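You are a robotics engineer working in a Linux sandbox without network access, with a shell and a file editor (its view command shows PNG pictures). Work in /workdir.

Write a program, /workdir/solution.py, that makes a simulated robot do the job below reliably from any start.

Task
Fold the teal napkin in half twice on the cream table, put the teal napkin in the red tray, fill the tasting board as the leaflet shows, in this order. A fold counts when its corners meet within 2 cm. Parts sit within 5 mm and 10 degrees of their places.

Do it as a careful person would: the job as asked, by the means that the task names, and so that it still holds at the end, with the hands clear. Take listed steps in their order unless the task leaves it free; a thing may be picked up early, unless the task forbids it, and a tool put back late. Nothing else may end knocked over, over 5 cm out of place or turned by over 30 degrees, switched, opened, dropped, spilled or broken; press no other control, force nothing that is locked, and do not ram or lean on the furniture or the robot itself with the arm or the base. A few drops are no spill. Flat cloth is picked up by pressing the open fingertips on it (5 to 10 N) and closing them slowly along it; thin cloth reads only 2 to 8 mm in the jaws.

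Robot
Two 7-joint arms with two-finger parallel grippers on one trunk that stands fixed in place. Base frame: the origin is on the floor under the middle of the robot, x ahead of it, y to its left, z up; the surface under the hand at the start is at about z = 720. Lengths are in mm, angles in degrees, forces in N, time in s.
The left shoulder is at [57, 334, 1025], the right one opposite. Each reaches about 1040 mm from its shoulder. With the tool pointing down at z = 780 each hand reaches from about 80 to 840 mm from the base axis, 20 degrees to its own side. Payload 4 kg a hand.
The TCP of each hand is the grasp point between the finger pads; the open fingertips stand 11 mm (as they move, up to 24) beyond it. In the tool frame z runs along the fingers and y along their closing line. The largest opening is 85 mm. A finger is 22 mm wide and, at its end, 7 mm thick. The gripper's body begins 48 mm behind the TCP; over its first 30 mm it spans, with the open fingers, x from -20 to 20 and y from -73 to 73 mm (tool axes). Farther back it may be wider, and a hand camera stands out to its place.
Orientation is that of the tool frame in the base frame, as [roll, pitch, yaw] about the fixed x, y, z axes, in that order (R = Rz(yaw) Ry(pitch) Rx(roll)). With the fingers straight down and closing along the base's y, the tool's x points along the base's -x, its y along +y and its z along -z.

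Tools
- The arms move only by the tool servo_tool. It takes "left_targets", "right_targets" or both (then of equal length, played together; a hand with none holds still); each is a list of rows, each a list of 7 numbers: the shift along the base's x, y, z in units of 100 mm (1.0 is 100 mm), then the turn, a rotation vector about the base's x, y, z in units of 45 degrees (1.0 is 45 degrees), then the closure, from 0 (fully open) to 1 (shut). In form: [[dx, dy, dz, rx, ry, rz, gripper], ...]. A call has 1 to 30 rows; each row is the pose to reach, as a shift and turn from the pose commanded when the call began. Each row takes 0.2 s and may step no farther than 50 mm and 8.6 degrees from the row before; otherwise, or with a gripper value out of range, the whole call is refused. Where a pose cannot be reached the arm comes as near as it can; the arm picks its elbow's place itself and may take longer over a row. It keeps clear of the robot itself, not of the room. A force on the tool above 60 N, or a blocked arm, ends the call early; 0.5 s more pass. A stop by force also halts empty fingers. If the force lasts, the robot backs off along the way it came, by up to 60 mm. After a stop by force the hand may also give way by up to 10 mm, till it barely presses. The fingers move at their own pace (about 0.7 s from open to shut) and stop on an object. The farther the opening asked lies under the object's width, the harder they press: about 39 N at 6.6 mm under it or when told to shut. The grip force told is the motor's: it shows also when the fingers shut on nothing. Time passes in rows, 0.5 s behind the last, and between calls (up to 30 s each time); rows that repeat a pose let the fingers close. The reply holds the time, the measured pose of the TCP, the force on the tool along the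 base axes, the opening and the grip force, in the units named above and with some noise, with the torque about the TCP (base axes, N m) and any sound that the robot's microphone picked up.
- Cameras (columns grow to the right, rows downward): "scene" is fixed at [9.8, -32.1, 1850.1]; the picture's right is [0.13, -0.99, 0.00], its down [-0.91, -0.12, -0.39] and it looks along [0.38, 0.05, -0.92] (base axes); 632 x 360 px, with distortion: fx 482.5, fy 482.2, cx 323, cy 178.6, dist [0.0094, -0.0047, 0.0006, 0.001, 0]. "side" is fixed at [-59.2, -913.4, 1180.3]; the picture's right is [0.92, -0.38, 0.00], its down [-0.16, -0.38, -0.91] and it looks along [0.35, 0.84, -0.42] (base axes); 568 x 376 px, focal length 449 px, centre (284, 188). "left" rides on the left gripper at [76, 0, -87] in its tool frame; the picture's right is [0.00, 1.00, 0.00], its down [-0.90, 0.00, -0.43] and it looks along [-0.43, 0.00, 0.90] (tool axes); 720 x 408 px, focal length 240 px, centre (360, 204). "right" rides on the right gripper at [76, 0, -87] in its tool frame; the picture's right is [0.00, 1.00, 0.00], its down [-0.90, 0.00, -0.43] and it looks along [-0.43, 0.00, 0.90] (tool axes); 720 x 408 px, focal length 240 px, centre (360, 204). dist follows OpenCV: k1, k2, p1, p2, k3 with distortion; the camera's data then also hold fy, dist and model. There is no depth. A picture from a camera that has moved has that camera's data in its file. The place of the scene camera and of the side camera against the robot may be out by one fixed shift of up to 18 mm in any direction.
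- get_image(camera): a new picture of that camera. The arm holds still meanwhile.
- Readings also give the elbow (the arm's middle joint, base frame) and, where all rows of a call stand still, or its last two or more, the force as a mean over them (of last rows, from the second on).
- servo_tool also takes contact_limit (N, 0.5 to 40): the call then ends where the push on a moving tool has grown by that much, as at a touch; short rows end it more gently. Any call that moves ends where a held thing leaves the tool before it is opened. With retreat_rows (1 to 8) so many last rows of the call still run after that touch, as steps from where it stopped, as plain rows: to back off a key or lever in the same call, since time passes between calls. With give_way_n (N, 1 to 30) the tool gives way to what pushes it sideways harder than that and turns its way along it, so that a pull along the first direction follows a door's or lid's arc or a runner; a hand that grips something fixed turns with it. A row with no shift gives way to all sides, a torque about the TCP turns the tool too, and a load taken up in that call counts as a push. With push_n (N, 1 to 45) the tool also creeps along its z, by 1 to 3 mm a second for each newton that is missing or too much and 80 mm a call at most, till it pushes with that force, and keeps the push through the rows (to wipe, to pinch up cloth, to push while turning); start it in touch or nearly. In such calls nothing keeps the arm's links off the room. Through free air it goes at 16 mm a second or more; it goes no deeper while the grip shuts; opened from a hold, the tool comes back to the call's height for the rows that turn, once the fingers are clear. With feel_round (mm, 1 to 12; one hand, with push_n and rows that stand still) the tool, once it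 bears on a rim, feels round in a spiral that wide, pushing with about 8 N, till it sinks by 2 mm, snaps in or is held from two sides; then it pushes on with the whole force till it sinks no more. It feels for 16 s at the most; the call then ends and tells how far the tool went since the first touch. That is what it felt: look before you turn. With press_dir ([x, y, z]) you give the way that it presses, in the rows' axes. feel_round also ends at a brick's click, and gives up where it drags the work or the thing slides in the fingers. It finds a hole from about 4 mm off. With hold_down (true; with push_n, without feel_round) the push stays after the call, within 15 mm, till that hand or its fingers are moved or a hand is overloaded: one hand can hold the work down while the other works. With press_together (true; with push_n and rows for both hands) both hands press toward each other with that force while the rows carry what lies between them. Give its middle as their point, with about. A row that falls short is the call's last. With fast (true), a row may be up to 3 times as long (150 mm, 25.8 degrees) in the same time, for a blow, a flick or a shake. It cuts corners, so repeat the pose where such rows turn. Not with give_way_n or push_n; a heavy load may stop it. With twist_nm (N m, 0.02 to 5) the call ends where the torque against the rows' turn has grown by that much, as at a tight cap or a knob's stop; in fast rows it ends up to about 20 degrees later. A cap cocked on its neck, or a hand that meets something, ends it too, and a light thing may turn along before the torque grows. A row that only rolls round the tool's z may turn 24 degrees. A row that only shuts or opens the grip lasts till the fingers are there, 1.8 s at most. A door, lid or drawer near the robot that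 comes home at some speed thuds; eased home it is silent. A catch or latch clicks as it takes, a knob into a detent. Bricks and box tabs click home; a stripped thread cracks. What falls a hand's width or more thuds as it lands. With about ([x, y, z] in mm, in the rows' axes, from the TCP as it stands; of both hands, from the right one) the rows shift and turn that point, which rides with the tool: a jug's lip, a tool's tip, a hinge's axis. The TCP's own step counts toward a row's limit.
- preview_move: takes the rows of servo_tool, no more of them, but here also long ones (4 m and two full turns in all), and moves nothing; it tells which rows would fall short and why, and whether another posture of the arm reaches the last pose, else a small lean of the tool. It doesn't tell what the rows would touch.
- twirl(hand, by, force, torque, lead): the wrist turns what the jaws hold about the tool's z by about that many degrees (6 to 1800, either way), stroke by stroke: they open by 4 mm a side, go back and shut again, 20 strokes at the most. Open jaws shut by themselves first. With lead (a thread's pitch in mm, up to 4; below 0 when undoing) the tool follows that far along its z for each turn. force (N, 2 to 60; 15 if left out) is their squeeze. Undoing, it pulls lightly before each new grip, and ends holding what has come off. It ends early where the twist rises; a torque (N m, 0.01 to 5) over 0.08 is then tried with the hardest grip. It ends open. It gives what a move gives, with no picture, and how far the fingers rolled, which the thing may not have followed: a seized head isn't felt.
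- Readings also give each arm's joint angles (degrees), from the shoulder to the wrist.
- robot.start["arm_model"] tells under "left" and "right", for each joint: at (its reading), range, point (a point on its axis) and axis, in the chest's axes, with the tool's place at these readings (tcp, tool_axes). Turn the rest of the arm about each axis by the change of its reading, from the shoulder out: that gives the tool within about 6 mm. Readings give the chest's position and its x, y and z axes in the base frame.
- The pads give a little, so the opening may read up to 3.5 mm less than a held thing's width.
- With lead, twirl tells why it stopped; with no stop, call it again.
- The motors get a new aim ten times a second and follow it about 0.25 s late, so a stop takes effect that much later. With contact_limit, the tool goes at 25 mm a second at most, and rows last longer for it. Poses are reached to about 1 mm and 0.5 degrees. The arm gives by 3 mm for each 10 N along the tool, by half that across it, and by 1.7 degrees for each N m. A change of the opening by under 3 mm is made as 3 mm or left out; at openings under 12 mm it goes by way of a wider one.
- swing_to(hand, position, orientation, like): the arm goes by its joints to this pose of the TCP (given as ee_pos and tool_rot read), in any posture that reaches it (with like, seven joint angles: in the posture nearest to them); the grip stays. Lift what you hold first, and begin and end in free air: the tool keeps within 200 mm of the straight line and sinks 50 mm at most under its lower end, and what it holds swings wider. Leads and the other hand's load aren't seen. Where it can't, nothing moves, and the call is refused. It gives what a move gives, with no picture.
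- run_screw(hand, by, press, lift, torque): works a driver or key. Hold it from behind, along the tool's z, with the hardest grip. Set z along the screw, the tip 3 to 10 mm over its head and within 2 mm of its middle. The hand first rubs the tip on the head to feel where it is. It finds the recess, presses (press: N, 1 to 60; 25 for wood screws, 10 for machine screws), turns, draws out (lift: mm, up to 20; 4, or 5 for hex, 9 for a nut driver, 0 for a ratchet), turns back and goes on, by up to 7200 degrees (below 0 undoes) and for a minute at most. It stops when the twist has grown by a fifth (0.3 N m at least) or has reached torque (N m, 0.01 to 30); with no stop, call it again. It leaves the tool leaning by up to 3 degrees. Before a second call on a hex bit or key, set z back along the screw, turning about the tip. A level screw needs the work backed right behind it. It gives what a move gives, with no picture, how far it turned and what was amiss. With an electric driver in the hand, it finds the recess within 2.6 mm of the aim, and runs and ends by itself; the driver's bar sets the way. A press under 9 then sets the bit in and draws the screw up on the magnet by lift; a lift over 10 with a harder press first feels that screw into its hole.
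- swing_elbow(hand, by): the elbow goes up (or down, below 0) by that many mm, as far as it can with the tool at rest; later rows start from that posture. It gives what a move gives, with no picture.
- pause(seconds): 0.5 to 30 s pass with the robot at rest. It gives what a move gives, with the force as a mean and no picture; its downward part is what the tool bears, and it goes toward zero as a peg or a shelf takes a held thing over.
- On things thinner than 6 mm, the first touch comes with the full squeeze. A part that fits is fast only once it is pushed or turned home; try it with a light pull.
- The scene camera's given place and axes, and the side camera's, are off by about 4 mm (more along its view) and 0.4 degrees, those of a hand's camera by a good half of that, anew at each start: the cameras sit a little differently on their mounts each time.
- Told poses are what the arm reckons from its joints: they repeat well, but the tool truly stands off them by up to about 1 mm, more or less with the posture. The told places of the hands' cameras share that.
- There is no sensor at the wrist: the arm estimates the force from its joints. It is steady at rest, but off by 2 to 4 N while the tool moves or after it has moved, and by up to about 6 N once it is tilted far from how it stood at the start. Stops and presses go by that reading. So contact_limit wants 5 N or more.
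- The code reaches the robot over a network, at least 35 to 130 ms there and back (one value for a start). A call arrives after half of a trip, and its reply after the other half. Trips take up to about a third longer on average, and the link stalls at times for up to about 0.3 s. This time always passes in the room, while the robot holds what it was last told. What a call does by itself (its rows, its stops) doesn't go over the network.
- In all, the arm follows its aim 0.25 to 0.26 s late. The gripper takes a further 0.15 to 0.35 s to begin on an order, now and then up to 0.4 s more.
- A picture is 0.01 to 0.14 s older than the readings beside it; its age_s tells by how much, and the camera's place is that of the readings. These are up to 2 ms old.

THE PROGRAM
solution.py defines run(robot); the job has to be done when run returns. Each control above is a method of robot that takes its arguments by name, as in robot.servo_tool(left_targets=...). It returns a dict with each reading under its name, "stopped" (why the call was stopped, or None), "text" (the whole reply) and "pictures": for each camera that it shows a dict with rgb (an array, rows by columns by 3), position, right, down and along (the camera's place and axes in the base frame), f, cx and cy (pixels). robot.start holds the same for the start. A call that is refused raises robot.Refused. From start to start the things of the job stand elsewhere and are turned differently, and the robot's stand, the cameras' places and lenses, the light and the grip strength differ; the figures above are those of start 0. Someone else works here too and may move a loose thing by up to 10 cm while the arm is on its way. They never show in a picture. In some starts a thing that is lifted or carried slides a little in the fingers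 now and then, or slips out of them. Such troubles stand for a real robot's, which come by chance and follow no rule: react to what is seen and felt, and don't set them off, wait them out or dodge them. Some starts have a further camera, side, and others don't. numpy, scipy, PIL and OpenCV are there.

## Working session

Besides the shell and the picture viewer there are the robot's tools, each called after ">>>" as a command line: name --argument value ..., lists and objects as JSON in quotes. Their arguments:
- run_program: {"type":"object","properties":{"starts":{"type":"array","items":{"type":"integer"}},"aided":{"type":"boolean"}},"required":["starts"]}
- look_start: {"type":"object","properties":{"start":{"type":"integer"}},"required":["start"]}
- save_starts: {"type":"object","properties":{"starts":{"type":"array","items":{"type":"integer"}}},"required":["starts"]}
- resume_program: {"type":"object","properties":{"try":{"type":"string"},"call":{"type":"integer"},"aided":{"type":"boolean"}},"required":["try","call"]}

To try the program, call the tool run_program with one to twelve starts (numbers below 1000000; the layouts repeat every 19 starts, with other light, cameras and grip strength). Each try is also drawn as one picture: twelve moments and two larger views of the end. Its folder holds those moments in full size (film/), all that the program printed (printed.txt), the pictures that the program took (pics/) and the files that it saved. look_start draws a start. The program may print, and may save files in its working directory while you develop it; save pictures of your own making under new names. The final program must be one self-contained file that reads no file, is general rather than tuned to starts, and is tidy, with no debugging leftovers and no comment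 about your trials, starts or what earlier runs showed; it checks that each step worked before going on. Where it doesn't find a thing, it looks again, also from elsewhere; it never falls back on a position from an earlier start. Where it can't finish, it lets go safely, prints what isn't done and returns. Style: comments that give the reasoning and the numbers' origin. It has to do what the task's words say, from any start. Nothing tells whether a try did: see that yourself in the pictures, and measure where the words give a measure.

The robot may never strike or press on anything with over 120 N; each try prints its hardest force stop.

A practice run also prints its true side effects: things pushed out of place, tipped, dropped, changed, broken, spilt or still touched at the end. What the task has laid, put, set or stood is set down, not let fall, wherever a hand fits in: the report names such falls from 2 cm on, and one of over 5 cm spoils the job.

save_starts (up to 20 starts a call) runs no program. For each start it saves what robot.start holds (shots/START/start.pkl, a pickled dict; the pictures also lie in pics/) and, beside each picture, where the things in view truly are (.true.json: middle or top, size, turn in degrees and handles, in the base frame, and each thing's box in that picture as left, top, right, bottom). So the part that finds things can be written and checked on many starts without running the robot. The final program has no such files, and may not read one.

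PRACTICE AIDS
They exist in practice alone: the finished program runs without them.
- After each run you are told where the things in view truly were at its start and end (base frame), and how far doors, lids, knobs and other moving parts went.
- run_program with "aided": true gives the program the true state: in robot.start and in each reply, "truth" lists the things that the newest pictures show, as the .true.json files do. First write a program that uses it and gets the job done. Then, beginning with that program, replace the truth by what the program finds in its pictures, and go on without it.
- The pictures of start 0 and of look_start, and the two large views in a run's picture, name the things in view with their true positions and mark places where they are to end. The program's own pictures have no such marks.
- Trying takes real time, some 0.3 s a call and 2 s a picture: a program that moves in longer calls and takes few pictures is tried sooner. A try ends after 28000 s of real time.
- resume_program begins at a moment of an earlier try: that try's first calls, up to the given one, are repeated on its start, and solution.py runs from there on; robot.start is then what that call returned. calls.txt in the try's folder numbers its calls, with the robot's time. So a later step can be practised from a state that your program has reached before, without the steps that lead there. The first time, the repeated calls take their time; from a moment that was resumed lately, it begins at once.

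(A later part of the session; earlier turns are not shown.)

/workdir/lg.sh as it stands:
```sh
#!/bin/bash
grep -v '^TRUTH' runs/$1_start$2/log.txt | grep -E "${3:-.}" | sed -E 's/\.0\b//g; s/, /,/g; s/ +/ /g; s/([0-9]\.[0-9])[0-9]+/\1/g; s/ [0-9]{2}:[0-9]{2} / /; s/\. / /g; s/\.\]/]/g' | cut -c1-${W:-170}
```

```bash
cd /workdir; W=260 ./lg.sh 064 3833 | tail -40; echo; W=260 ./lg.sh 064 3836 | tail -40
```

```text
 found chocolate 0.8 [441 266] err [-0.4 1.4] 
576.2 #284 AIM chocolate taster [-2.1 1.1]
 580.9 gripped foot [438.8 266 720 ] true [441 264 720] tilt 0 yaw 2 w 48.4 17 F [ 0 -0 5]
 board there 0.7
 587 above foot [321.3 154 745.7] to mouth [0.2 0.2 5.7] true [323 152 745] tilt 0 yaw -2 w 48.4 17.8 F [ 0 -2 2]
 589.7 lowered foot [321.1 154.2 726.1] to mouth [ 0.1 0.4 -13.9] true [323 152 726] tilt 0 yaw -2 w 48.4 16.7 F [ 0 -1 4]
 592.9 released true [323 152 726] tilt 0 yaw -2 w 62 0 F [ 1 -1 2]
 top [-0.3 0.1 45 ]
STEP wafer in vanilla 592.9
 found rack 0.9 [546 235] err [-0.8 2.8] 0.2
595.6 #298 AIM wafer [-1.5 2.8]
 600.5 gripped foot [548.5 274.7 727 ] true [549 272 727] tilt 0 yaw -92 w 8.4 6.3 F [ 1 -1 2]
 604 foot [-0.7 -2.2] w 7.3 foot [429.4 266.8 820.2] true [429 264 820] tilt 0 yaw -90 w 8.4 6.5 F [-0 -1 2]
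 hole [ 0.5 -0.5 0 ] 0.4
 608 above foot [321.6 312.7 790.9] to mouth [-0.5 -0.6 5.9] true [323 312 791] tilt 0 yaw -90 w 8.4 6.4 F [1 1 3]
 610.8 lowered foot [321.9 314.3 765.5] to mouth [ -0.3 1 -19.5] true [323 313 765] tilt 0 yaw -90 w 8.4 6.1 F [ 0 -1 3]
 614 released true [323 312 762] tilt 0 yaw -89 w 23.6 0 F [ 0 -2 -0]
 stands 1.0
STEP wafer in strawberry 614
 found rack 0.9 [547 233] err [-0.3 1 ] -0.2
616.4 #314 AIM wafer [-0.3 0.9]
 621.2 gripped foot [549.4 313 727 ] true [550 312 727] tilt 1 yaw -92 w 6.8 12.6 F [ 0 -1 2]
 625.1 foot [-0.5 0 ] w 5.9 foot [429.7 184.8 820 ] true [430 184 820] tilt 1 yaw -90 w 6.8 12.9 F [ 0 -1 1]
 hole [ 0.7 -0.3 0 ] 0.5
 629.1 above foot [321.6 233.6 790.8] to mouth [-0.5 0 5.8] true [323 232 791] tilt 0 yaw -90 w 6.8 12.9 F [ 1 -1 4]
 631.9 lowered foot [322.4 233.1 765 ] to mouth [ 0.3 -0.5 -20 ] true [323 232 765] tilt 0 yaw -90 w 6.8 13.4 F [ 1 -0 3]
 635.5 released true [324 232 762] tilt 0 yaw -89 w 24 0.1 F [-0 -0 1]
 stands 1.0
STEP wafer in chocolate 635.5
 found rack 0.8 [547 235] err [0.1 2.8] 0.2
637.9 #330 AIM wafer [-0.1 2.7]
 642.8 gripped foot [551.5 354.7 727 ] true [552 352 727] tilt 0 yaw -92 w 8.4 7.5 F [ 0 -0 3]
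 647.3 foot [-0.8 -2.4] w 7.2 foot [429.5 106.2 820.2] true [429 103 820] tilt 0 yaw -90 w 8.4 6 F [ 1 -1 2]
 hole [ 0.5 -0.1 0 ] 0.5
 651.3 above foot [322.1 153.6 791.5] to mouth [ 0.5 -0.1 6.5] true [323 153 791] tilt 0 yaw -90 w 8.4 7 F [1 0 0]
 654.1 lowered foot [321.3 153.8 764.6] to mouth [ -0.3 0.1 -20.4] true [322 153 764] tilt 0 yaw -90 w 8.4 6.6 F [ 0 -2 2]
 657.3 released true [322 152 762] tilt 0 yaw -89 w 23.6 0 F [ 0 -0 1]
 stands 1.0
STEP spoon in hole 2 657.3
LIMIT

 pinch right [ 441.7 -361.3 743.8] -144 [-1 2] op 41 w 3.3 6.8
544.7 #241 spine [[330,-237,724],[330,-251,710],[335,-235,721],[332,-233,725]] d 20 20 5 5 x 6 24 top 756 open 0.2
549.1 #243 half [[431,-431,722],[428,-439,721],[435,-428,721],[433,-427,722]] d 9 13 2 4 x 5 13 top 782 open 0.2
551.5 #245 drawn [[492,-517,731],[486,-524,725],[494,-515,727],[493,-514,731]] d 11 12 4 3 x 5 14 top 764 open 0.2
 found tray 0.9 [ 567 -568] err [-0.7 1.7] -0.2
561.1 #253 look [[536,-535,730],[529,-543,725],[538,-535,726],[537,-534,730]] d 12 12 4 1 x 4 13 top 763 open 0.2
 area 0.2 True [160.1 159.8] [([534,-534],99,[53,151],2),([502,-686],86,[134,153],2),([685,-562],92,[149,139],1),([654,-706],104,[142,152],5)]
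 nudge [ 39 -49] -1
 found tray 0.9 [ 552 -527] err [-0.2 2 ] -0
576.6 #262 look [[508,-481,730],[502,-490,725],[511,-482,726],[510,-481,729]] d 12 12 3 2 x 5 13 top 753 open 0.2
 area 0.2 True [160.6 159.3] [([506,-481],98,[157,152],2),([474,-636],85,[134,157],2),([656,-512],96,[152,139],0),([626,-657],101,[142,150],7)]
 nudge [ 25 -40] -3
 found tray 0.9 [ 542 -488] err [0.4 1.1] -0.4
591.5 #271 look [[498,-437,730],[491,-446,725],[500,-439,726],[499,-438,729]] d 12 11 3 2 x 5 12 top 753 open 0.2
 area 0.2 True [160.1 158.7] [([495,-437],98,[156,152],2),([458,-590],87,[133,153],2),([644,-473],96,[152,139],0),([608,-617],102,[142,147],7)]
GIVEUP putting the napkin in the tray: the napkin lies on the tray's rim
 found tray 0.9 [ 542 -487] err [-0.4 2 ] -0.2
 found tray 0.9 [ 629 -418] err [-0.3 1.7] 0.2
DONE putting the tray back 611.7 53:39
STEP number in hole 1 614.4
 found rack 0.9 [697 184] err [-1.1 2.1] 0.2
618.8 #284 AIM number [-1.3 2.4]
 623.4 gripped foot [706 64.5 727 ] true [706 62 727] tilt 0 yaw -86 w 9.3 14.9 F [ 0 -2 -0]
 627.3 foot [-0.6 -2.2] w 7.6 foot [618.6 229.1 799.5] true [619 227 799] tilt 0 yaw -90 w 8.7 14.2 F [-0 -3 -1]
 hole [-0.6 0.2 0 ] 0.4
 631.1 above foot [508.4 282.6 745.4] to mouth [-0.2 -0.1 5.4] true [509 283 745] tilt 0 yaw -90 w 8.7 15.3 F [-1 -1 -1]
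 633.9 lowered foot [508.6 282.8 726.1] to mouth [ -0 0.1 -13.9] true [509 283 726] tilt 0 yaw -90 w 8.7 14.5 F [ 1 -3 1]
 637 released true [509 283 726] tilt 0 yaw -90 w 24 0.1 F [-0 -0 -1]
 stands 0.9
STEP vanilla taster 637
 found vanilla 0.8 [591 200] err [-1.9 1.1] 
639.6 #300 AIM vanilla taster [-1.2 0.8]
 644 gripped foot [592.6 199.6 720 ] true [593 200 720] tilt 0 yaw -117 w 48.3 17.8 F [ 0 -1 -2]
 board there 0.8
 650.1 above foot [471.6 262.7 746.8] to mouth [0.4 0.2 6.8] true [472 262 747] tilt 0 yaw -132 w 48.3 17.5 F [-0 -2 -1]
 652.9 lowered foot [471.4 262.7 726 ] to mouth [ 0.2 0.2 -14 ] true [472 263 726] tilt 0 yaw -132 w 48.3 18.2 F [ 1 -1 -1]
 656 released true [472 263 726] tilt 0 yaw -132 w 62.1 0 F [ 2 -3 -3]
 top [-0.5 0.5 45 ]
STEP strawberry taster 656
LIMIT
```

```bash
cd /workdir; W=260 ./lg.sh 064 3831 | sed -n 1,200p | grep -n -B6 -A3 "short" | head -70; cat pk.py
```

```text
44- area 0.9 True [318.3 315.8] [([286,81],96,[300,281],1),([292,-218],92,[91,98],0),([585,-238],91,[223,204],1),([564,75],102,[278,124],0)]
45- pinch right [ 312.4 -191.8 742.6] -131 [0 0] op 46 w 2 42
46- pinch left [ 558.4 -217.3 743.9] 130 [ 4 -5] op 46 w 2 41.6
47- flat True 1
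48-278.9 #115 hang [[198,87,1089],[191,-196,1089],[159,-232,824],[179,54,815]] d 283 269 287 277 x 417 371 top 1089 open 0.1
49-287.4 #118 trailed [[603,87,749],[601,-195,751],[315,-173,721],[304,74,723]] d 282 288 247 300 x 389 402 top 751 open 0.7
50:TEXT 317.2 ['right hand out of reach,approached as far as the arm can: row 1 (row 1: joint 6 at its end (1 is at the shoulder); short by 5 mm and 1 degrees)[[39,337,1445],[208,-186,1392]]']
51:SETBACK the arm fell short of its aim
52:TEXT 328.9 ['right hand out of reach,approached as far as the arm can: row 1 (row 1: joint 6 at its end (1 is at the shoulder); short by 7 mm and 1 degrees)[[39,337,1445],[206,-177,1389]]']
53:SETBACK the arm fell short of its aim
54:TEXT 340.7 ['right hand out of reach,approached as far as the arm can: row 1 (row 1: joint 6 at its end (1 is at the shoulder); short by 7 mm and 1 degrees)[[39,337,1445],[206,-180,1391]]']
55:SETBACK the arm fell short of its aim
56:GIVEUP folding the napkin: the arm fell short of its aim
57- found tray 0.9 [ 534 -449] err [-0.2 0.2] 0.6
58- found tray 0.9 [ 534 -297] err [-0.2 -0.5] 0.3
59-DONE putting the tray back 360.7 39:07
"""pictures of logged tags: pk.py RUN TAG[,TAG] [-n LAST] starts... -> prints files"""
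import sys,re,glob
def files(run,s,tags):
    d=f'runs/{run}_start{s}'; calls=[l.split() for l in open(d+'/calls.txt')]
    pics=[f for f in sorted(glob.glob(d+'/pics/*.png'),key=lambda f:int(f.split('/')[-1].split('_')[0])) if '/000_' not in f]
    gi=[c for c in calls if c[-1]=='get_image']; off=len(gi)-len(pics); out=[]
    for l in open(d+'/log.txt'):
        m=re.match(r'\s*([\d.]+) (?:#\d+ )?(\w+)',l)
        if m and m[2] in tags:
            cand=[i for i,c in enumerate(gi) if float(c[1])<float(m[1])+0.8]
            out.append(pics[cand[-1]-off])
    return out
if __name__=='__main__':
    a=sys.argv[3:]; n=None
    if '-n' in a: i=a.index('-n'); n=int(a[i+1]); del a[i:i+2]
    for s in a:
        f=files(sys.argv[1],s,sys.argv[2].split(','))
        print(*(f[-n:] if n else f))
```

```bash
cd /workdir; W=300 ./lg.sh 064 3833 | grep -n -B14 -A12 "SETBACK"; cat src/a_motion.py
```

```text
95-DONE putting the tray back 486.4 48:04
96-STEP number in hole 1 488.4
97- found rack 0.9 [548 231] err [ 0.6 -0.8] 0.2
98-493 #223 AIM number [-0.3 -0.7]
99- 497.9 gripped foot [544 111.3 727 ] true [544 112 727] tilt 0 yaw -92 w 8.8 29.2 F [ 1 -1 2]
100- 502.5 foot [-0.5 1.2] w 7.7 foot [398.7 359.5 800.1] true [399 361 799] tilt 0 yaw -90 w 8.8 28.9 F [ 0 -1 3]
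101- hole [-0.2 0.2 0 ] 0.4
102- 506.1 above foot [359.6 334.1 745.9] to mouth [0.3 0.4 5.9] true [360 334 745] tilt 0 yaw -90 w 8.8 29.5 F [ 0 -1 2]
103- 508.6 lowered foot [359.4 333.8 727.4] to mouth [ 0.1 0.1 -12.6] true [360 334 726] tilt 1 yaw -90 w 8.8 28.7 F [-0 -1 4]
104- 511.9 released true [360 333 726] tilt 0 yaw -90 w 24 0 F [ 1 -0 1]
105- stands 0.9
106-STEP vanilla taster 511.9
107- found vanilla 0.8 [470 375] err [-1.6 3.3] 
108-514.5 #239 AIM vanilla taster [-1.7 1.4]
109:SETBACK stopped in row 5 (left hand): the force on the tool changed by as much as was asked; the commanded pose now lies on the row's line,as far along as the tool got
110- 517.2 LOST true [521 406 720] tilt 0 yaw -91 w 70.4 0.1 F [-0 -1 3]
111- found vanilla 0.9 [523 408] err [-0.8 1.1] 
112- found board 0.9 [332 226] err [2.2 1.5] -0.2
113- found board 3.0 [329 226] err [-0.7 0.8] -0.2
114- found vanilla 0.8 [523 405] err [-1.3 -1.6] 
115-536 #256 AIM vanilla taster [-0.6 0.1]
116- 540.8 gripped foot [523.4 407.1 720 ] true [524 407 720] tilt 0 yaw -92 w 48 18 F [ 0 -1 4]
117- board there 0.6
118- 547.7 above foot [321.7 312.8 746.1] to mouth [ 0.1 -1 6.1] true [323 313 746] tilt 0 yaw -115 w 48 18.2 F [ 0 -1 2]
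119- 550.6 lowered foot [321.2 313.2 726 ] to mouth [ -0.4 -0.6 -14 ] true [322 314 726] tilt 0 yaw -115 w 48 19 F [ 2 -1 3]
120- 553.9 released true [322 314 726] tilt 0 yaw -115 w 62 0 F [ 1 -1 2]
121- top [-1.3 -0.9 45 ]
from collections import namedtuple
from functools import cached_property, partial

import cv2
import numpy as np
from scipy import ndimage, optimize
from scipy.spatial.transform import Rotation

HANDS = ("left", "right")
OTHER = {"left": "right", "right": "left"}
UP = np.array([0.0, 0.0, 1.0])
FULL_OPEN = 85.0
HAND_CAMERA = np.array([76.0, 0.0, -87.0])   # in the tool's axes


class GiveUp(Exception):
    """A step that cannot be finished; the message says why."""


class Setback(GiveUp):
    """A step that went wrong, but may work when it is tried afresh."""


# ---------------------------------------------------------------- geometry

def unit(v):
    v = np.asarray(v, float)
    return v / max(np.linalg.norm(v), 1e-9)


def norm(v):
    return float(np.linalg.norm(v))


def heading(degrees):
    return np.array([np.cos(np.radians(degrees)), np.sin(np.radians(degrees))])


def bearing(v):
    return float(np.degrees(np.arctan2(v[1], v[0])))


def perp(v):
    return np.array([-v[1], v[0]])


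def wrap(angle, period=360.0):
    return (angle + period / 2) % period - period / 2


def at(xy, z):
    return np.array([xy[0], xy[1], z], float)


def tip_reach(opening):
    """How far the fingertips stand beyond the TCP: 11 mm open, 24 mm shut, on the arc of a 57 mm link."""
    return np.sqrt(57.15 ** 2 - (opening / 2 - 5.5) ** 2) - 32.55


# ------------------------------------------------------------------ motion

class Pose:
    """A hand's aim: TCP, yaw about the vertical, lean and jaw opening.

    At yaw 0 the fingers point down and close along y, and the hand camera looks along +x. The yaw is not wrapped,
    since the last joint is not endless. `lean` is the level direction in which the fingers point, times the
    degrees by which they do so.
    """

    def __init__(self, p, yaw, lean=(0.0, 0.0), opening=FULL_OPEN):
        self.p, self.yaw, self.opening = np.array(p, float), float(yaw), float(opening)
        self.lean = np.array(lean, float)

    def but(self, **changes):
        return Pose(**{**vars(self), **changes})

    def shifted(self, by):
        return self.but(p=self.p + by)

    def turned(self, by):
        """Turned about the vertical, so that what the hand holds upright stays so."""
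        return self.but(yaw=self.yaw + by, lean=norm(self.lean) * heading(bearing(self.lean) + by))

    def towards(self, other, t):
        return Pose(**{k: v + t * (getattr(other, k) - v) for k, v in vars(self).items()})

    @property
    def axes(self):
        tilt = Rotation.from_rotvec([self.lean[1], -self.lean[0], 0.0], degrees=True)
        return (tilt * Rotation.from_euler("z", self.yaw, degrees=True)).as_matrix() @ np.diag([-1.0, 1.0, -1.0])


class Arms:
    """The robot's tools in terms of absolute poses."""

    SHOULDER = {"left": np.array([57.0, 334.0, 1025.0]), "right": np.array([57.0, -334.0, 1025.0])}
    UPPER_ARM, FOREARM, WRIST_BACK = 421.0, 314.0, 310.0   # from the arm model; the last runs from the wrist joint to the TCP
    WRIST_RANGE = (280.0, 715.0)   # shoulder to wrist joint: 260 mm folded up and 734 mm stretched, less margins

    def __init__(self, robot):
        self.robot, self.reply = robot, robot.start
        self.yaw, self.opening = {}, {}
        self.lens = {hand: np.zeros(3) for hand in HANDS}   # how far each camera sits off its told place, in its axes
        for hand in HANDS:
            self.unwrap_yaw(hand)
            self.opening[hand] = min(self.width(hand), FULL_OPEN) if self.squeeze(hand) < 10 else 0.0

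    def width(self, hand):
        return self.reply[hand + "_grip_width"]

    def squeeze(self, hand):
        return self.reply[hand + "_finger_force"]

    def force(self, hand):
        return np.array(self.reply.get(hand + "_mean force", self.reply[hand + "_wrist_force"]), float)

    def pose(self, hand):
        """The measured pose, with the opening that was last asked for."""
        axes = Rotation.from_euler("xyz", self.reply[hand + "_tool_rot"], degrees=True).as_matrix()
        lean = unit(axes[:2, 2]) * np.degrees(np.arccos(np.clip(-axes[2, 2], -1, 1)))
        turn = Pose(np.zeros(3), 0.0, lean).axes.T @ axes
        yaw = self.yaw[hand] + wrap(-bearing(turn[:2, 0]) - self.yaw[hand])
        return Pose(self.reply[hand + "_ee_pos"], yaw, lean, self.opening[hand])

    def overreach(self, hand, pose):
        """The vector by which the wrist would have to lie beyond its range."""
        arm = pose.p - self.WRIST_BACK * pose.axes[:, 2] - self.SHOULDER[hand]
        return unit(arm) * (norm(arm) - np.clip(norm(arm), *self.WRIST_RANGE))

    def wrist_bend(self, hand, pose):
        """The angle between the forearm and the tool when the elbow is up."""
        arm = pose.p - self.WRIST_BACK * pose.axes[:, 2] - self.SHOULDER[hand]
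        way, length = unit(arm), np.clip(norm(arm), *self.WRIST_RANGE)
        along = (length ** 2 + self.FOREARM ** 2 - self.UPPER_ARM ** 2) / (2 * length * self.FOREARM)
        forearm = along * way + np.sqrt(1 - along ** 2) * unit(way * way[2] - UP)
        return float(np.degrees(np.arccos(forearm @ pose.axes[:, 2])))

    def reaches(self, hand, pose):
        return not self.overreach(hand, pose).any() and self.wrist_bend(hand, pose) < 110   # that joint ends at 117

    def middle_yaw(self, hand, place):
        """The yaw at which the last joint is in the middle of its range: the camera then faces the shoulder."""
        return bearing(place[:2] - self.SHOULDER[hand][:2]) + (180.0 if hand == "left" else -180.0)

    def unwrap_yaw(self, hand):
        joint = self.reply[hand + "_joint angles"][6]
        middle = self.middle_yaw(hand, np.array(self.reply[hand + "_ee_pos"]))
        self.yaw[hand] = middle - joint if hand == "left" else middle + joint

    def allowed_yaw(self, hand, place, yaw, period=360.0, near=None):
        """Of the yaws that equal `yaw` up to `period`, the one nearest to `near` that the last joint has room for."""
        middle = self.middle_yaw(hand, place)
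        near = self.yaw[hand] if near is None else near
        options = middle + wrap(yaw - middle, period) + period * np.arange(-180 // period - 1, 180 // period + 2)
        return float(min(options, key=lambda y: abs(y - near) + 100 * max(abs(y - middle) - 160, 0)))

    def call(self, tool, **arguments):
        try:
            self.reply = getattr(self.robot, tool)(**arguments)
        except self.robot.Refused as why:
            raise Setback(f"the robot refused a move: {why}") from None
        return self.reply

    def picture(self, hand):
        return View(self.robot.get_image(camera=hand)["pictures"][hand], self.width(hand), self.lens[hand])

    def play(self, rows, **options):
        """Plays one pose per row for each hand in `rows`; returns why it was stopped, or None."""
        base = {hand: self.pose(hand) for hand in rows}
        count = len(next(iter(rows.values())))
        first = 0
        while first < count:
            # A call takes 30 rows, and its turns must stay under half a revolution to be unambiguous.
            last = first + 1
            while last < min(first + 30, count) and all(abs(rows[h][last].yaw - base[h].yaw) < 150 for h in rows):
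                last += 1
            targets = {}
            for hand, poses in rows.items():
                targets[hand + "_targets"] = [self._row(base[hand], pose) for pose in poses[first:last]]
                base[hand] = poses[last - 1]
                self.yaw[hand], self.opening[hand] = base[hand].yaw, base[hand].opening
            stopped = self.call("servo_tool", **targets, **options)["stopped"]
            if stopped:
                return stopped
            if not options and any(norm(self.pose(hand).p - base[hand].p) > 12 for hand in rows):
                return "the arm fell short of its aim"
            first = last
        return None

    @staticmethod
    def _row(base, pose):
        turn = Rotation.from_matrix(pose.axes @ base.axes.T).as_rotvec(degrees=True)
        closure = np.clip(1 - pose.opening / FULL_OPEN, 0, 1)
        return [float(v) for v in (*(pose.p - base.p) / 100, *turn / 45, closure)]

    def move(self, ways, step=40.0, rest=0, again=True, **options):
        """Moves each hand in `ways` through its poses in straight lines, `step` mm a row, then rests some rows."""
        ways = {hand: way if isinstance(way, list) else [way] for hand, way in ways.items()}
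        now = {hand: self.pose(hand) for hand in ways}
        rows = {hand: [] for hand in ways}
        for goals in zip(*ways.values()):
            goals = dict(zip(ways, goals))
            count = 1
            for hand, goal in goals.items():
                turn = np.hypot(goal.yaw - now[hand].yaw, norm(goal.lean - now[hand].lean))
                count = max(count, int(np.ceil(norm(goal.p - now[hand].p) / step)), int(np.ceil(turn / 7.5)))
            for hand, goal in goals.items():
                rows[hand] += [now[hand].towards(goal, (i + 1) / count) for i in range(count)]
            now = goals
        stopped = self.play({hand: poses + poses[-1:] * rest for hand, poses in rows.items()}, **options)
        if stopped and again and "would meet" in self.reply["text"]:
            # The elbows drift as the hands turn. At their highest, each is on its own side again.
            for hand in HANDS:
                self.call("swing_elbow", hand=hand, by=300)
            now = {hand: self.pose(hand) for hand in rows}
            reached = np.argmin(np.sum([[norm(pose.p - now[hand].p) + abs(pose.yaw - now[hand].yaw) for pose in rows[hand]]
                                        for hand in rows], axis=0))
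            return self.move({hand: poses[reached:] for hand, poses in rows.items()}, step, rest, False, **options)
        return stopped


# ------------------------------------------------------------------ vision

# Each colour's middle and spread in `tint`, as red less green, blue less green, and green.
COLOURS = {
    "table": ((0.0, -0.02, -0.1), (0.05, 0.07, 0.6)),
    "white": ((-0.04, 0.17, -0.1), (0.06, 0.1, 0.5)),
    "wood": ((0.26, -0.24, -0.6), (0.14, 0.15, 0.9)),
    "red": ((0.9, 0.07, -1.1), (0.42, 0.25, 1.4)),
    "vanilla": ((0.0, -0.06, 0.0), (0.05, 0.09, 0.4)),
    "strawberry": ((0.3, 0.19, -0.25), (0.17, 0.1, 0.5)),
    "chocolate": ((0.24, -0.03, -1.05), (0.15, 0.1, 0.5)),
    "number": ((0.45, -0.65, -0.4), (0.22, 0.35, 0.6)),
    "wafer": ((0.2, -0.4, -0.5), (0.15, 0.22, 1.0)),
    "spoon": ((-0.8, 0.12, -0.3), (0.45, 0.3, 0.9)),
}


class View:
    """A picture with its camera: goes between pixels and places in the base frame."""

    def __init__(self, picture, opening=None, shift=(0.0, 0.0, 0.0)):
        self.rgb, self.opening, self.shades = np.asarray(picture["rgb"], np.uint8), opening, {}
        self.axes = np.array([picture["right"], picture["down"], picture["along"]], float)
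        self.position = np.array(picture["position"], float) + shift @ self.axes
        self.matrix = np.array([[picture["f"], 0, picture["cx"]],
                                [0, picture.get("fy", picture["f"]), picture["cy"]], [0, 0, 1]], float)
        # cx and cy count from the picture's corner, array indices from the middle of the first pixel.
        self.matrix[:2, 2] -= 0.5
        self.dist = np.array(picture.get("dist", np.zeros(5)), float)

    def pixels(self, points):
        local = (np.asarray(points, float) - self.position) @ self.axes.T
        depth = np.maximum(local[..., 2], 1e-3)
        x, y = np.clip(local[..., 0] / depth, -3, 3), np.clip(local[..., 1] / depth, -3, 3)
        k1, k2, p1, p2, k3 = self.dist
        r2 = x * x + y * y
        radial = 1 + r2 * (k1 + r2 * (k2 + r2 * k3))
        x, y = x * radial + 2 * p1 * x * y + p2 * (r2 + 2 * x * x), y * radial + p1 * (r2 + 2 * y * y) + 2 * p2 * x * y
        return np.stack([self.matrix[0, 2] + self.matrix[0, 0] * x, self.matrix[1, 2] + self.matrix[1, 1] * y], -1)

    def rays(self, pixels):
        pixels = np.asarray(pixels, float)
        flat = cv2.undistortPoints(pixels.reshape(-1, 1, 2), self.matrix, self.dist).reshape(pixels.shape)
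        return np.concatenate([flat, np.ones_like(flat[..., :1])], -1) @ self.axes

    def on_plane(self, pixels, z):
        """The x and y at which the pixels' rays meet the level plane at height z."""
        rays = self.rays(pixels)
        return self.position[:2] + rays[..., :2] * ((z - self.position[2]) / np.minimum(rays[..., 2:], -1e-3))

    def sample(self, points, image=None):
        """The picture (or an image of its size) at an array of places; 0 outside it."""
        where = self.pixels(points).astype(np.float32)
        return cv2.remap(self.rgb if image is None else image, where[..., 0], where[..., 1], cv2.INTER_LINEAR)

    @cached_property
    def clear(self):
        """1 where the picture shows the room, 0 where a hand camera sees its own fingers."""
        rows, columns = np.indices(self.rgb.shape[:2])
        if self.opening is None:
            return np.ones(rows.shape, np.float32)
        # The fingertips are 120 mm from the lens, so 2 px to the mm; their links slope away down the picture.
        aside = np.abs(columns - self.matrix[0, 2]) - self.opening
        tips = 222 + 15 * (self.opening / FULL_OPEN) ** 3
        fingers = (aside > -10) & (rows > tips + 0.5 * np.maximum(aside - 45, 0))
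        return (~fingers & (rows < 365)).astype(np.float32)

    @cached_property
    def logs(self):
        """Log of red, green and blue: differences of these do not change with the brightness."""
        return np.log(cv2.GaussianBlur(self.rgb.astype(np.float32), (0, 0), 0.7) + 8)

    @cached_property
    def tint(self):
        """`logs` less those of the table, which takes out the light's and the camera's colour cast."""
        logs = self.logs[::6, ::6]
        places = self.on_plane(6.0 * np.moveaxis(np.indices(logs.shape[:2])[::-1], 0, -1), TABLE)
        red, blue = logs[..., 0] - logs[..., 1], logs[..., 2] - logs[..., 1]
        cream = (self.clear[::6, ::6] > 0) & (logs[..., 1] > np.log(70)) & (np.abs(red - 0.08) < 0.2) & (blue > -0.55)
        cream &= (np.abs(places[..., 0] - 540) < 270) & (np.abs(places[..., 1]) < 550)
        return self.logs - (np.median(logs[cream], axis=0) if cream.sum() > 30 else np.float32([5.25, 5.2, 5.0]))

    @cached_property
    def teal(self):
        """About 0.85 on teal things and 0.25 in their sheen; 0.1 on grey ones, 0 on the table."""
        return self.tint @ np.array([-1, 0.5, 0.5], np.float32)

    def shade(self, name):
        """How well, from 0 to 1, each pixel fits a colour, an "edge" or a small "dark" spot, or does "not"."""
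        if name not in self.shades:
            green = self.tint[..., 1]
            if name.startswith("not "):
                fit = 1 - self.shade(name[4:])
            elif name == "dark":
                disc = cv2.getStructuringElement(cv2.MORPH_ELLIPSE, (25, 25))
                fit = cv2.morphologyEx(green, cv2.MORPH_BLACKHAT, disc) / 0.5 - 0.2
            elif name == "edge":
                smooth = cv2.GaussianBlur(self.tint, (0, 0), 1.0)
                fit = cv2.morphologyEx(smooth, cv2.MORPH_GRADIENT, np.ones((3, 3))).max(-1) / 0.09 - 0.35
            else:
                middle, spread = np.float32(COLOURS[name])
                colour = np.stack([self.tint[..., 0] - green, self.tint[..., 2] - green, green], -1)
                fit = 2 - np.sum(((colour - middle) / spread) ** 2, axis=-1)
            self.shades[name] = np.clip(fit, 0, 1) * self.shows(name)
        return self.shades[name]

    def shows(self, name):
        """1 where a shade can be judged; the napkin may hide the red of the tray."""
        return self.clear * (self.teal < 0.2) if name.endswith("red") else self.clear

    def hole(self, mouth, radius, within=6.0):
        """Where the dark hole lies that is expected at the place `mouth`; None if there is none."""
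        steps = np.arange(-within - radius - 3, within + radius + 3.1, 0.2)
        patch = mouth + np.stack(np.meshgrid(steps, steps, [0.0], indexing="ij"), -1)[:, :, 0]
        light, clear = self.sample(patch, self.logs[..., 0]), self.sample(patch, self.clear)
        reach = round((radius + 2.5) / 0.2)
        distance = 0.2 * np.hypot(*np.mgrid[-reach:reach + 1, -reach:reach + 1])
        inside, around = distance < radius, (distance >= radius) & (distance < radius + 2.5)
        # One side of a hole's wall is lit. Cutting off the deepest black keeps the other side from pulling the fit over.
        light = np.maximum(light, np.percentile(light, 60) - 0.6)
        contrast = cv2.matchTemplate(light, np.float32(around / around.sum() - inside / inside.sum()), cv2.TM_CCORR)
        contrast[cv2.matchTemplate(clear, np.float32(inside / inside.sum()), cv2.TM_CCORR) < 0.99] = 0
        best = np.unravel_index(np.argmax(contrast), contrast.shape)
        found = patch[best[0] + reach, best[1] + reach]
        dbg.contrast = contrast.max()  #D
        return found if contrast.max() > 0.15 and norm(found - mouth) < within else None

    def peg_end(self, foot, radius):
        """Where a held peg ends that is expected to end at the place `foot`, before bare table; None if nowhere."""
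        # Cast on the level of its end, the peg is a band that runs away from the camera.
        towards, steps = unit((self.position - foot)[:2]), np.arange(-18, 18, 0.2)
        patch = foot[:2] + steps[:, None, None] * towards + steps[None, :, None] * perp(towards)
        tint = self.sample(np.dstack([patch, np.full(patch.shape[:2], foot[2])]), self.tint)
        hue = tint[..., ::2] - tint[..., 1:2]
        band = (np.linalg.norm(hue - np.median(hue, axis=(0, 1)), axis=-1) > 0.15) & (np.abs(steps) < 9)
        last = np.argmax(0.2 * band.sum(1) < 2.6)
        if last < 10:
            return None
        end = band[max(last - 35, 0):last].sum(0)
        dbg.band = 0.2 * end.sum() / 35  #D
        return at(foot[:2] + (steps[last] - radius) * towards + (end @ steps) / end.sum() * perp(towards), foot[2])

    def covered_by(self, box, slanted=False):
        """The pixels that a box takes up; a slanted one is a wedge that rises along its first axis."""
        foot = box.corners()
        points = [at(p, TABLE) for p in foot] + [at(p, TABLE + box.height) for p in (foot[1:3] if slanted else foot)]
        points = np.array([a + t * (b - a) for a in points for b in points for t in np.linspace(0, 0.5, 6)])
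        points = points[(points - self.position) @ self.axes[2] > 20]
        mask = np.zeros(self.rgb.shape[:2], np.uint8)
        if len(points) > 2:
            cv2.fillConvexPoly(mask, cv2.convexHull(self.pixels(points).astype(np.int32)), 1)
        return mask > 0
```

```bash
cd /workdir; cat src/b_room.py; cat src/f_tray.py
```

```text
# -------------------------------------------------------------------- room

TABLE = 720.0        # height of the table top
TIP = 24.0           # fingertips beyond the TCP at openings under 40 mm
FLAVOURS = ("vanilla", "strawberry", "chocolate")   # the leaflet's order, from left to right


class Box:
    """An upright prism on the table: a turned rectangle, its outline grown by `radius`, `height` mm tall."""

    def __init__(self, centre, yaw, size, height, radius=0.0):
        self.centre, self.yaw, self.size = np.array(centre[:2], float), float(yaw), np.array(size, float)
        self.height, self.radius = height, radius

    @property
    def axes(self):
        return np.array([heading(self.yaw), heading(self.yaw + 90)])

    def place(self, local):
        return self.centre + np.asarray(local, float) @ self.axes

    def local(self, xy):
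        return (np.asarray(xy, float)[..., :2] - self.centre) @ self.axes.T

    def corners(self):
        return self.place(np.array([[-1, -1], [1, -1], [1, 1], [-1, 1]]) * self.size / 2)

    def distance(self, points):
        """From places (x, y) to the footprint, below 0 inside it; from places (x, y, z) to the solid."""
        points = np.asarray(points, float)
        over = np.abs(self.local(points)) - self.size / 2
        flat = np.linalg.norm(np.maximum(over, 0), axis=-1) + np.minimum(over.max(-1), 0) - self.radius
        if points.shape[-1] == 2:
            return flat
        above = points[..., 2] - TABLE - self.height
        return np.where(above > 0, np.hypot(np.maximum(flat, 0), above), np.maximum(flat, above))


def hand_balls(pose):
    """Balls (centres, radii) that enclose a hand, with its camera and wrist."""
    half, reach = pose.opening / 2, tip_reach(pose.opening)
    balls = [(0, 0, z, 48) for z in (-100, -150, -200, -250, -310)]
    balls += [(76, 0, -87, 27), (55, 25, -195, 36), (55, -25, -195, 36), (-55, 0, -140, 25)]
    for side in (1, -1):
        balls += [(x, side * (half + 3.5), reach - z, 5) for x in (-6, 6) for z in (5, 15, 25)]
        balls += [(0, side * (half + 12), reach - 45, 15), (0, side * (0.5 * half + 33), reach - 65, 17),
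                  (0, side * (0.2 * half + 46), -68, 20)]
    balls = np.array(balls, float)
    return pose.p + balls[:, :3] @ pose.axes.T, balls[:, 3]


def hands_gap(one, other):
    (p, r), (q, s) = hand_balls(one), hand_balls(other)
    return float(np.min(np.linalg.norm(p[:, None] - q, axis=2) - r[:, None] - s))


class Room:
    """What is known to stand on the table."""

    def __init__(self):
        self.table = None
        self.things = {}            # name: Box
        self.slots = dict(SLOTS)    # the pegs that are still in the rack

    @property
    def near_edge(self):
        """The x of the table's edge on the robot's side."""
        return self.table.corners()[0, 0]

    def solids(self, without=()):
        solids = []
        for name, box in self.things.items():
            if name == "leaflet":
                # It leans back, so it is taken as a flight of steps.
                for i in range(8):
                    step = Box(box.place([box.size[0] * i / 16, 0]), box.yaw, box.size * [1 - i / 8, 1], 0)
                    step.height = box.height * (i + 1) / 8
                    solids.append(step)
            elif name == "tray" and name not in without:
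                solids += [Box(box.place(112 * heading(90 * k)), box.yaw + 90 * k, (6, 226), box.height) for k in range(4)]
            elif name not in without:
                solids.append(box)
        return solids

    def gap(self, points, without=()):
        return np.min([np.full(np.shape(points)[:-1], 999.0)] + [box.distance(points) for box in self.solids(without)], axis=0)

    def hand_gap(self, pose, without=()):
        centres, radii = hand_balls(pose)
        wall = self.table.corners()[1, 0] - centres[:, 0]
        return float(np.min(np.minimum(self.gap(centres, without), wall) - radii))


class Job:
    """The arms, the room, and the moves that need both."""

    def __init__(self, arms, room):
        self.arms, self.room = arms, room
        self.loads = {}   # for a hand that carries a part: how far that hangs below the TCP, and its radius

    def leaning(self, hand, point, beyond, yaw, opening, level=False):
        """The pose that has `point` on its axis, `beyond` mm past the TCP, and leans only as far as reach needs.

        With `level` it leans about the closing line alone, so that both fingertips stay equally high.
        """
        way = unit(self.arms.overreach(hand, Pose(point + beyond * UP, yaw))[:2])
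        if level:
            way = heading(yaw) * np.sign(heading(yaw) @ way)
        for degrees in range(0, 46, 3):
            pose = Pose(point, yaw, way * degrees, opening)
            pose.p = point - beyond * pose.axes[:, 2]
            if self.arms.reaches(hand, pose):
                break
        return pose

    def fingertips_at(self, hand, point, yaw, opening, level=False):
        return self.leaning(hand, point, TIP, yaw, opening, level)

    def in_reach(self, hand, pose):
        """The pose, leaning about its fingertips if the arm could not reach it otherwise."""
        if self.arms.reaches(hand, pose):
            return pose
        return self.fingertips_at(hand, pose.p + TIP * pose.axes[:, 2], pose.yaw, pose.opening)

    def camera_over(self, hand, xy, height, yaw):
        """A pose whose camera is `height` above the table and has xy in the middle of what the fingers leave free."""
        # The camera is 76 mm to the side of the TCP and 87 mm above it; that middle is 9 degrees off the tool's axis.
        return self.leaning(hand, at(xy + (76 - 0.15 * height) * heading(yaw), TABLE), height - 87, yaw, FULL_OPEN)

    def gap(self, hand, pose, without=()):
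        """A pose's clearance from the room and, less a margin, from the other hand."""
        return min(self.room.hand_gap(pose, without), hands_gap(pose, self.arms.pose(OTHER[hand])) - 20)

    def route(self, hand, goal, without=()):
        """The way up, across and down to `goal`, high enough for the hand and for its load."""
        now, (below, load_radius) = self.arms.pose(hand), self.loads.get(hand, (0.0, 0.0))
        if hand in self.loads:
            goal = goal.but(opening=now.opening)
        start, end = now.but(p=at(now.p, 0), opening=goal.opening), goal.but(p=at(goal.p, 0))
        way = [start.towards(end, t) for t in np.linspace(0, 1, 25)]
        centres, radii = map(np.concatenate, zip(*map(hand_balls, way)))
        centres = np.concatenate([centres, [pose.p - below * UP for pose in way]])
        radii = np.concatenate([radii, np.full(len(way), load_radius)])
        height = max(now.p[2], goal.p[2])
        while height < 1080 and np.min(self.room.gap(centres + height * UP, without) - radii) < 15:
            height += 10
        start, end = (pose.shifted(height * UP) for pose in (start, end))
        if hand not in self.loads:
            start, end = (pose if self.arms.wrist_bend(hand, pose) < 105 else pose.but(lean=(0, 0)) for pose in (start, end))
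        return [pose.shifted(-self.arms.overreach(hand, pose)) for pose in (start, end)] + [goal]

    def travel(self, hand, goal, without=()):
        """Goes to `goal`; if the other hand is idle and near the way, that one is parked first."""
        start, end, goal = self.route(hand, goal, without)
        other = self.arms.pose(OTHER[hand])
        if OTHER[hand] not in self.loads and other.opening > 30 and other.p[2] > TABLE + 120:
            if min(hands_gap(pose, other) for pose in (start.towards(end, 0.5), end, goal)) < 70:
                self.park(OTHER[hand])
        self.go({hand: [start, end, goal]}, step=32 if hand in self.loads else 45)

    def go(self, ways, **options):
        stopped = self.arms.move(ways, **options)
        if stopped:
            raise Setback(stopped)

    @staticmethod
    def retry(action, recover, times=3):
        for attempt in range(times):
            try:
                if attempt:
                    recover()
                return action()
            except Setback as why:
                dbg.log('SETBACK', why)  #D
                reason = str(why)
        raise GiveUp(reason)

    def lift(self, hand):
        """Takes a hand straight up, out of whatever it was at; unless it has a load, it opens a little first."""
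        now = self.arms.pose(hand)
        if hand not in self.loads:
            now.opening = min(max(self.arms.width(hand) + 15, now.opening), FULL_OPEN)
            self.arms.move({hand: now}, rest=2)
        if now.p[2] < TABLE + 180:
            self.arms.move({hand: now.shifted(70 * UP)}, step=20)

    def straighten(self, hand):
        """Brings an arm that is in free air to its usual posture, with the elbow up."""
        side = 1 if hand == "left" else -1
        self.arms.call("swing_to", hand=hand, position=[340, side * 400 - 70, 1050], orientation=[180, 0, -90 * side],
                       like=[0, 20, -10, 90, 5, 70, 80])
        self.arms.unwrap_yaw(hand)

    def view(self, hand, xy, height, yaw):
        self.travel(hand, self.camera_over(hand, xy, height, yaw))
        return self.arms.picture(hand)

    def park(self, hand):
        """Takes a hand up and to its own side, out of the other arm's way and of its camera's view."""
        side = 1 if hand == "left" else -1
        goal = Pose([340, side * 400 - 70, 1050], side * 90)
        if norm(self.arms.pose(hand).p - goal.p) > 20 and self.arms.move({hand: self.route(hand, goal)}, step=45):
            self.lift(hand)
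            self.straighten(hand)


class Tray:
    """Slides the tray out of the napkin's way and back again, with the right hand."""

    def __init__(self, job, scout):
        self.job, self.arms, self.room, self.scout = job, job.arms, job.room, scout
        self.moved, self.turned = np.zeros(2), 0.0   # by the robot; what someone else does to it is not undone
        self.touched = False   # whether a hand or the napkin may have moved it since it was last seen

    def look(self):
        self.job.park("left")
        old = self.room.things["tray"]
        if not self.scout.spot("tray", [self.job.view("right", old.centre, 370, -90)], old.centre, 25, 8):
            self.scout.search("tray")
        new = self.room.things["tray"]
        if self.touched:
            self.moved, self.turned = self.moved + new.centre - old.centre, self.turned + new.yaw - old.yaw
        self.touched = False
        return new

    def slide(self, by, turn, napkin):
        """Shuts the fingers on the middle of a wall that is handy and far from the napkin, and draws the tray along."""
        tray, options = self.room.things["tray"], []
        for k in range(4):
            out = heading(tray.yaw + 90 * k)
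            place = tray.centre + 112 * out
            yaw = self.arms.allowed_yaw("right", place, bearing(out) + 90, 180, self.arms.middle_yaw("right", place) + 40)
            pose = self.job.fingertips_at("right", at(place, TABLE + 8), yaw, 30.0)
            end = pose.turned(turn).shifted(at(by + 112 * (heading(bearing(out) + turn) - out), 0))
            cost = 3 * norm(pose.lean) + max(190 - norm(place - napkin), 0) + 0.05 * norm(place - self.arms.SHOULDER["right"][:2])
            options.append((cost + 100 * (not self.arms.reaches("right", end)), pose, end))
        pose, end = min(options, key=lambda option: option[0])[1:]
        self.job.travel("right", pose.shifted(30 * UP))
        self.touched = True
        self.job.go({"right": pose}, step=6, contact_limit=10)
        self.job.go({"right": pose.but(opening=0.0)}, rest=3)
        self.arms.move({"right": end.but(opening=0.0)}, step=25)
        now = self.arms.pose("right").but(opening=30.0)
        self.arms.move({"right": now}, rest=2)
        tray.centre, tray.yaw, self.moved, self.turned = tray.centre + by, tray.yaw + turn, self.moved + by, self.turned + turn
        self.job.go({"right": now.shifted(70 * UP)})

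    def bring(self, need, napkin):
        """Slides the tray until the shift and the turn that `need` gives are small; tells whether it had to."""
        for attempt in range(4):
            self.look()
            by, turn = need()
            if norm(by) < 20 + 5 * attempt and abs(turn) < 12:
                return attempt > 0
            try:
                self.slide(by, turn, napkin)
            except Setback as why:
                dbg.log('SETBACK', why)  #D
                self.job.lift("right")
        raise GiveUp("the tray would not slide to its place")

    def put_back(self, napkin):
        self.bring(lambda: (-self.moved, -self.turned), napkin)

    def clear_away(self, area, napkin):
        """Takes a short shift that keeps the tray on the table, in easy reach, and 110 mm or at least 45 mm from an area."""
        def need():
            tray, shifts = self.room.things["tray"], lattice(np.arange(-250, 151, 10), np.arange(-450, 1, 10), [0])[:, :2]
            rim = tray.place(frames((230, 230), [0], 0, 9)[:, :2] * 1.02)
            rims, far = rim + shifts[:, None], np.maximum(tray.centre[0] + shifts[:, 0] - 570, 0)
            overhang = np.maximum(self.room.table.distance(rims).max(1) - max(self.room.table.distance(rim).max(), -20), 0)
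            gap = area.distance(rims).min(1)
            near = 4 * np.maximum(45 - gap, 0) + np.maximum(110 - gap, 0)
            return shifts[np.argmin(np.linalg.norm(shifts, axis=1) + 2 * (near + far) + 30 * overhang)], 0.0

        return self.bring(need, napkin)

    def keep_clear(self, area, outline):
        """Clears the tray away again if the picture of the napkin shows red in the area; tells whether it did."""
        places = area.place(lattice(*(np.arange(-half - 25, half + 26, 10) for half in area.size / 2), [0])[:, :2])
        red = outline.view.sample(np.column_stack([places, np.full(len(places), TABLE + 12)])[None], outline.view.shade("red"))
        slid = red.sum() > 8 and self.clear_away(area, outline.centre)
        self.touched |= self.room.things["tray"].distance(outline.points).min() < 0
        return slid
```

```bash
cd /workdir; ls exp runs | head -80 | tr '\n' ' '; python3 mont.py 3 620 $(python3 pk.py 064 stage,open 3842) $(python3 pk.py 064 hang -n 1 3842) $(python3 pk.py 064 dragged -n 1 3842); head -30 src/e_cloth.py | head -5; grep -n "^[A-Z_]* *=" src/d_outline.py
```

```text
exp: common.py e1.py e10.py e11.py e12.py e2.py e3.py e4.py e5.py e6.py e7.py e8.py e9.py lib.py old_napkin.txt p1.py q.py r1.py rel.py  runs: 002_start0 003_start12 003_start14 004_start12 004_start16 005_start0 006_start14 007_start14 008_start14 009_start12 009_start14 010_start12 010_start14 010_start16 010_start18 010_start2 010_start6 011_start1 011_start10 011_start12 011_start14 011_start15 011_start16 011_start18 011_start2 011_start6 011_start7 012_start10 012_start18 012_start2 012_start7 013_start12 014_start12 015_start12 016_start12 017_start12 018_start12 019_start12 020_start12 021_start12 022_start12 023_start0 023_start1 023_start10 023_start12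 023_start14 023_start15 023_start16 023_start18 023_start2 023_start5 023_start6 023_start7 024_start0 024_start10 024_start12 024_start14 024_start16 

class Cloth:
    """Looks at the napkin, pinches it, and trails it over the table."""

5:SIDE = 310.0          # the napkin's edge
6:STAND = (150.0, 740.0)   # x and z of the front edge of the robot's own stand
7:PINCH_FORCE = 8.0     # within the 5 to 10 N that pick cloth up
8:PINCH_OPENING = 46.0  # flat cloth needs this much room between the fingers to buckle into a ridge
9:HEM_DEPTH = 15.0      # pinch this far in from a hem: half a finger's width and 4 mm
10:FREE_CORNER = (33.0, PINCH_OPENING)   # depth along the bisector and opening at which both fingertips stand on cloth
11:HEAP_CORNER = (18.0, 34.0)            # the same for a corner of the heap, where other layers begin close behind it
12:LAYER = 0.7           # what each thickness of cloth adds to the reading of the shut jaws
```

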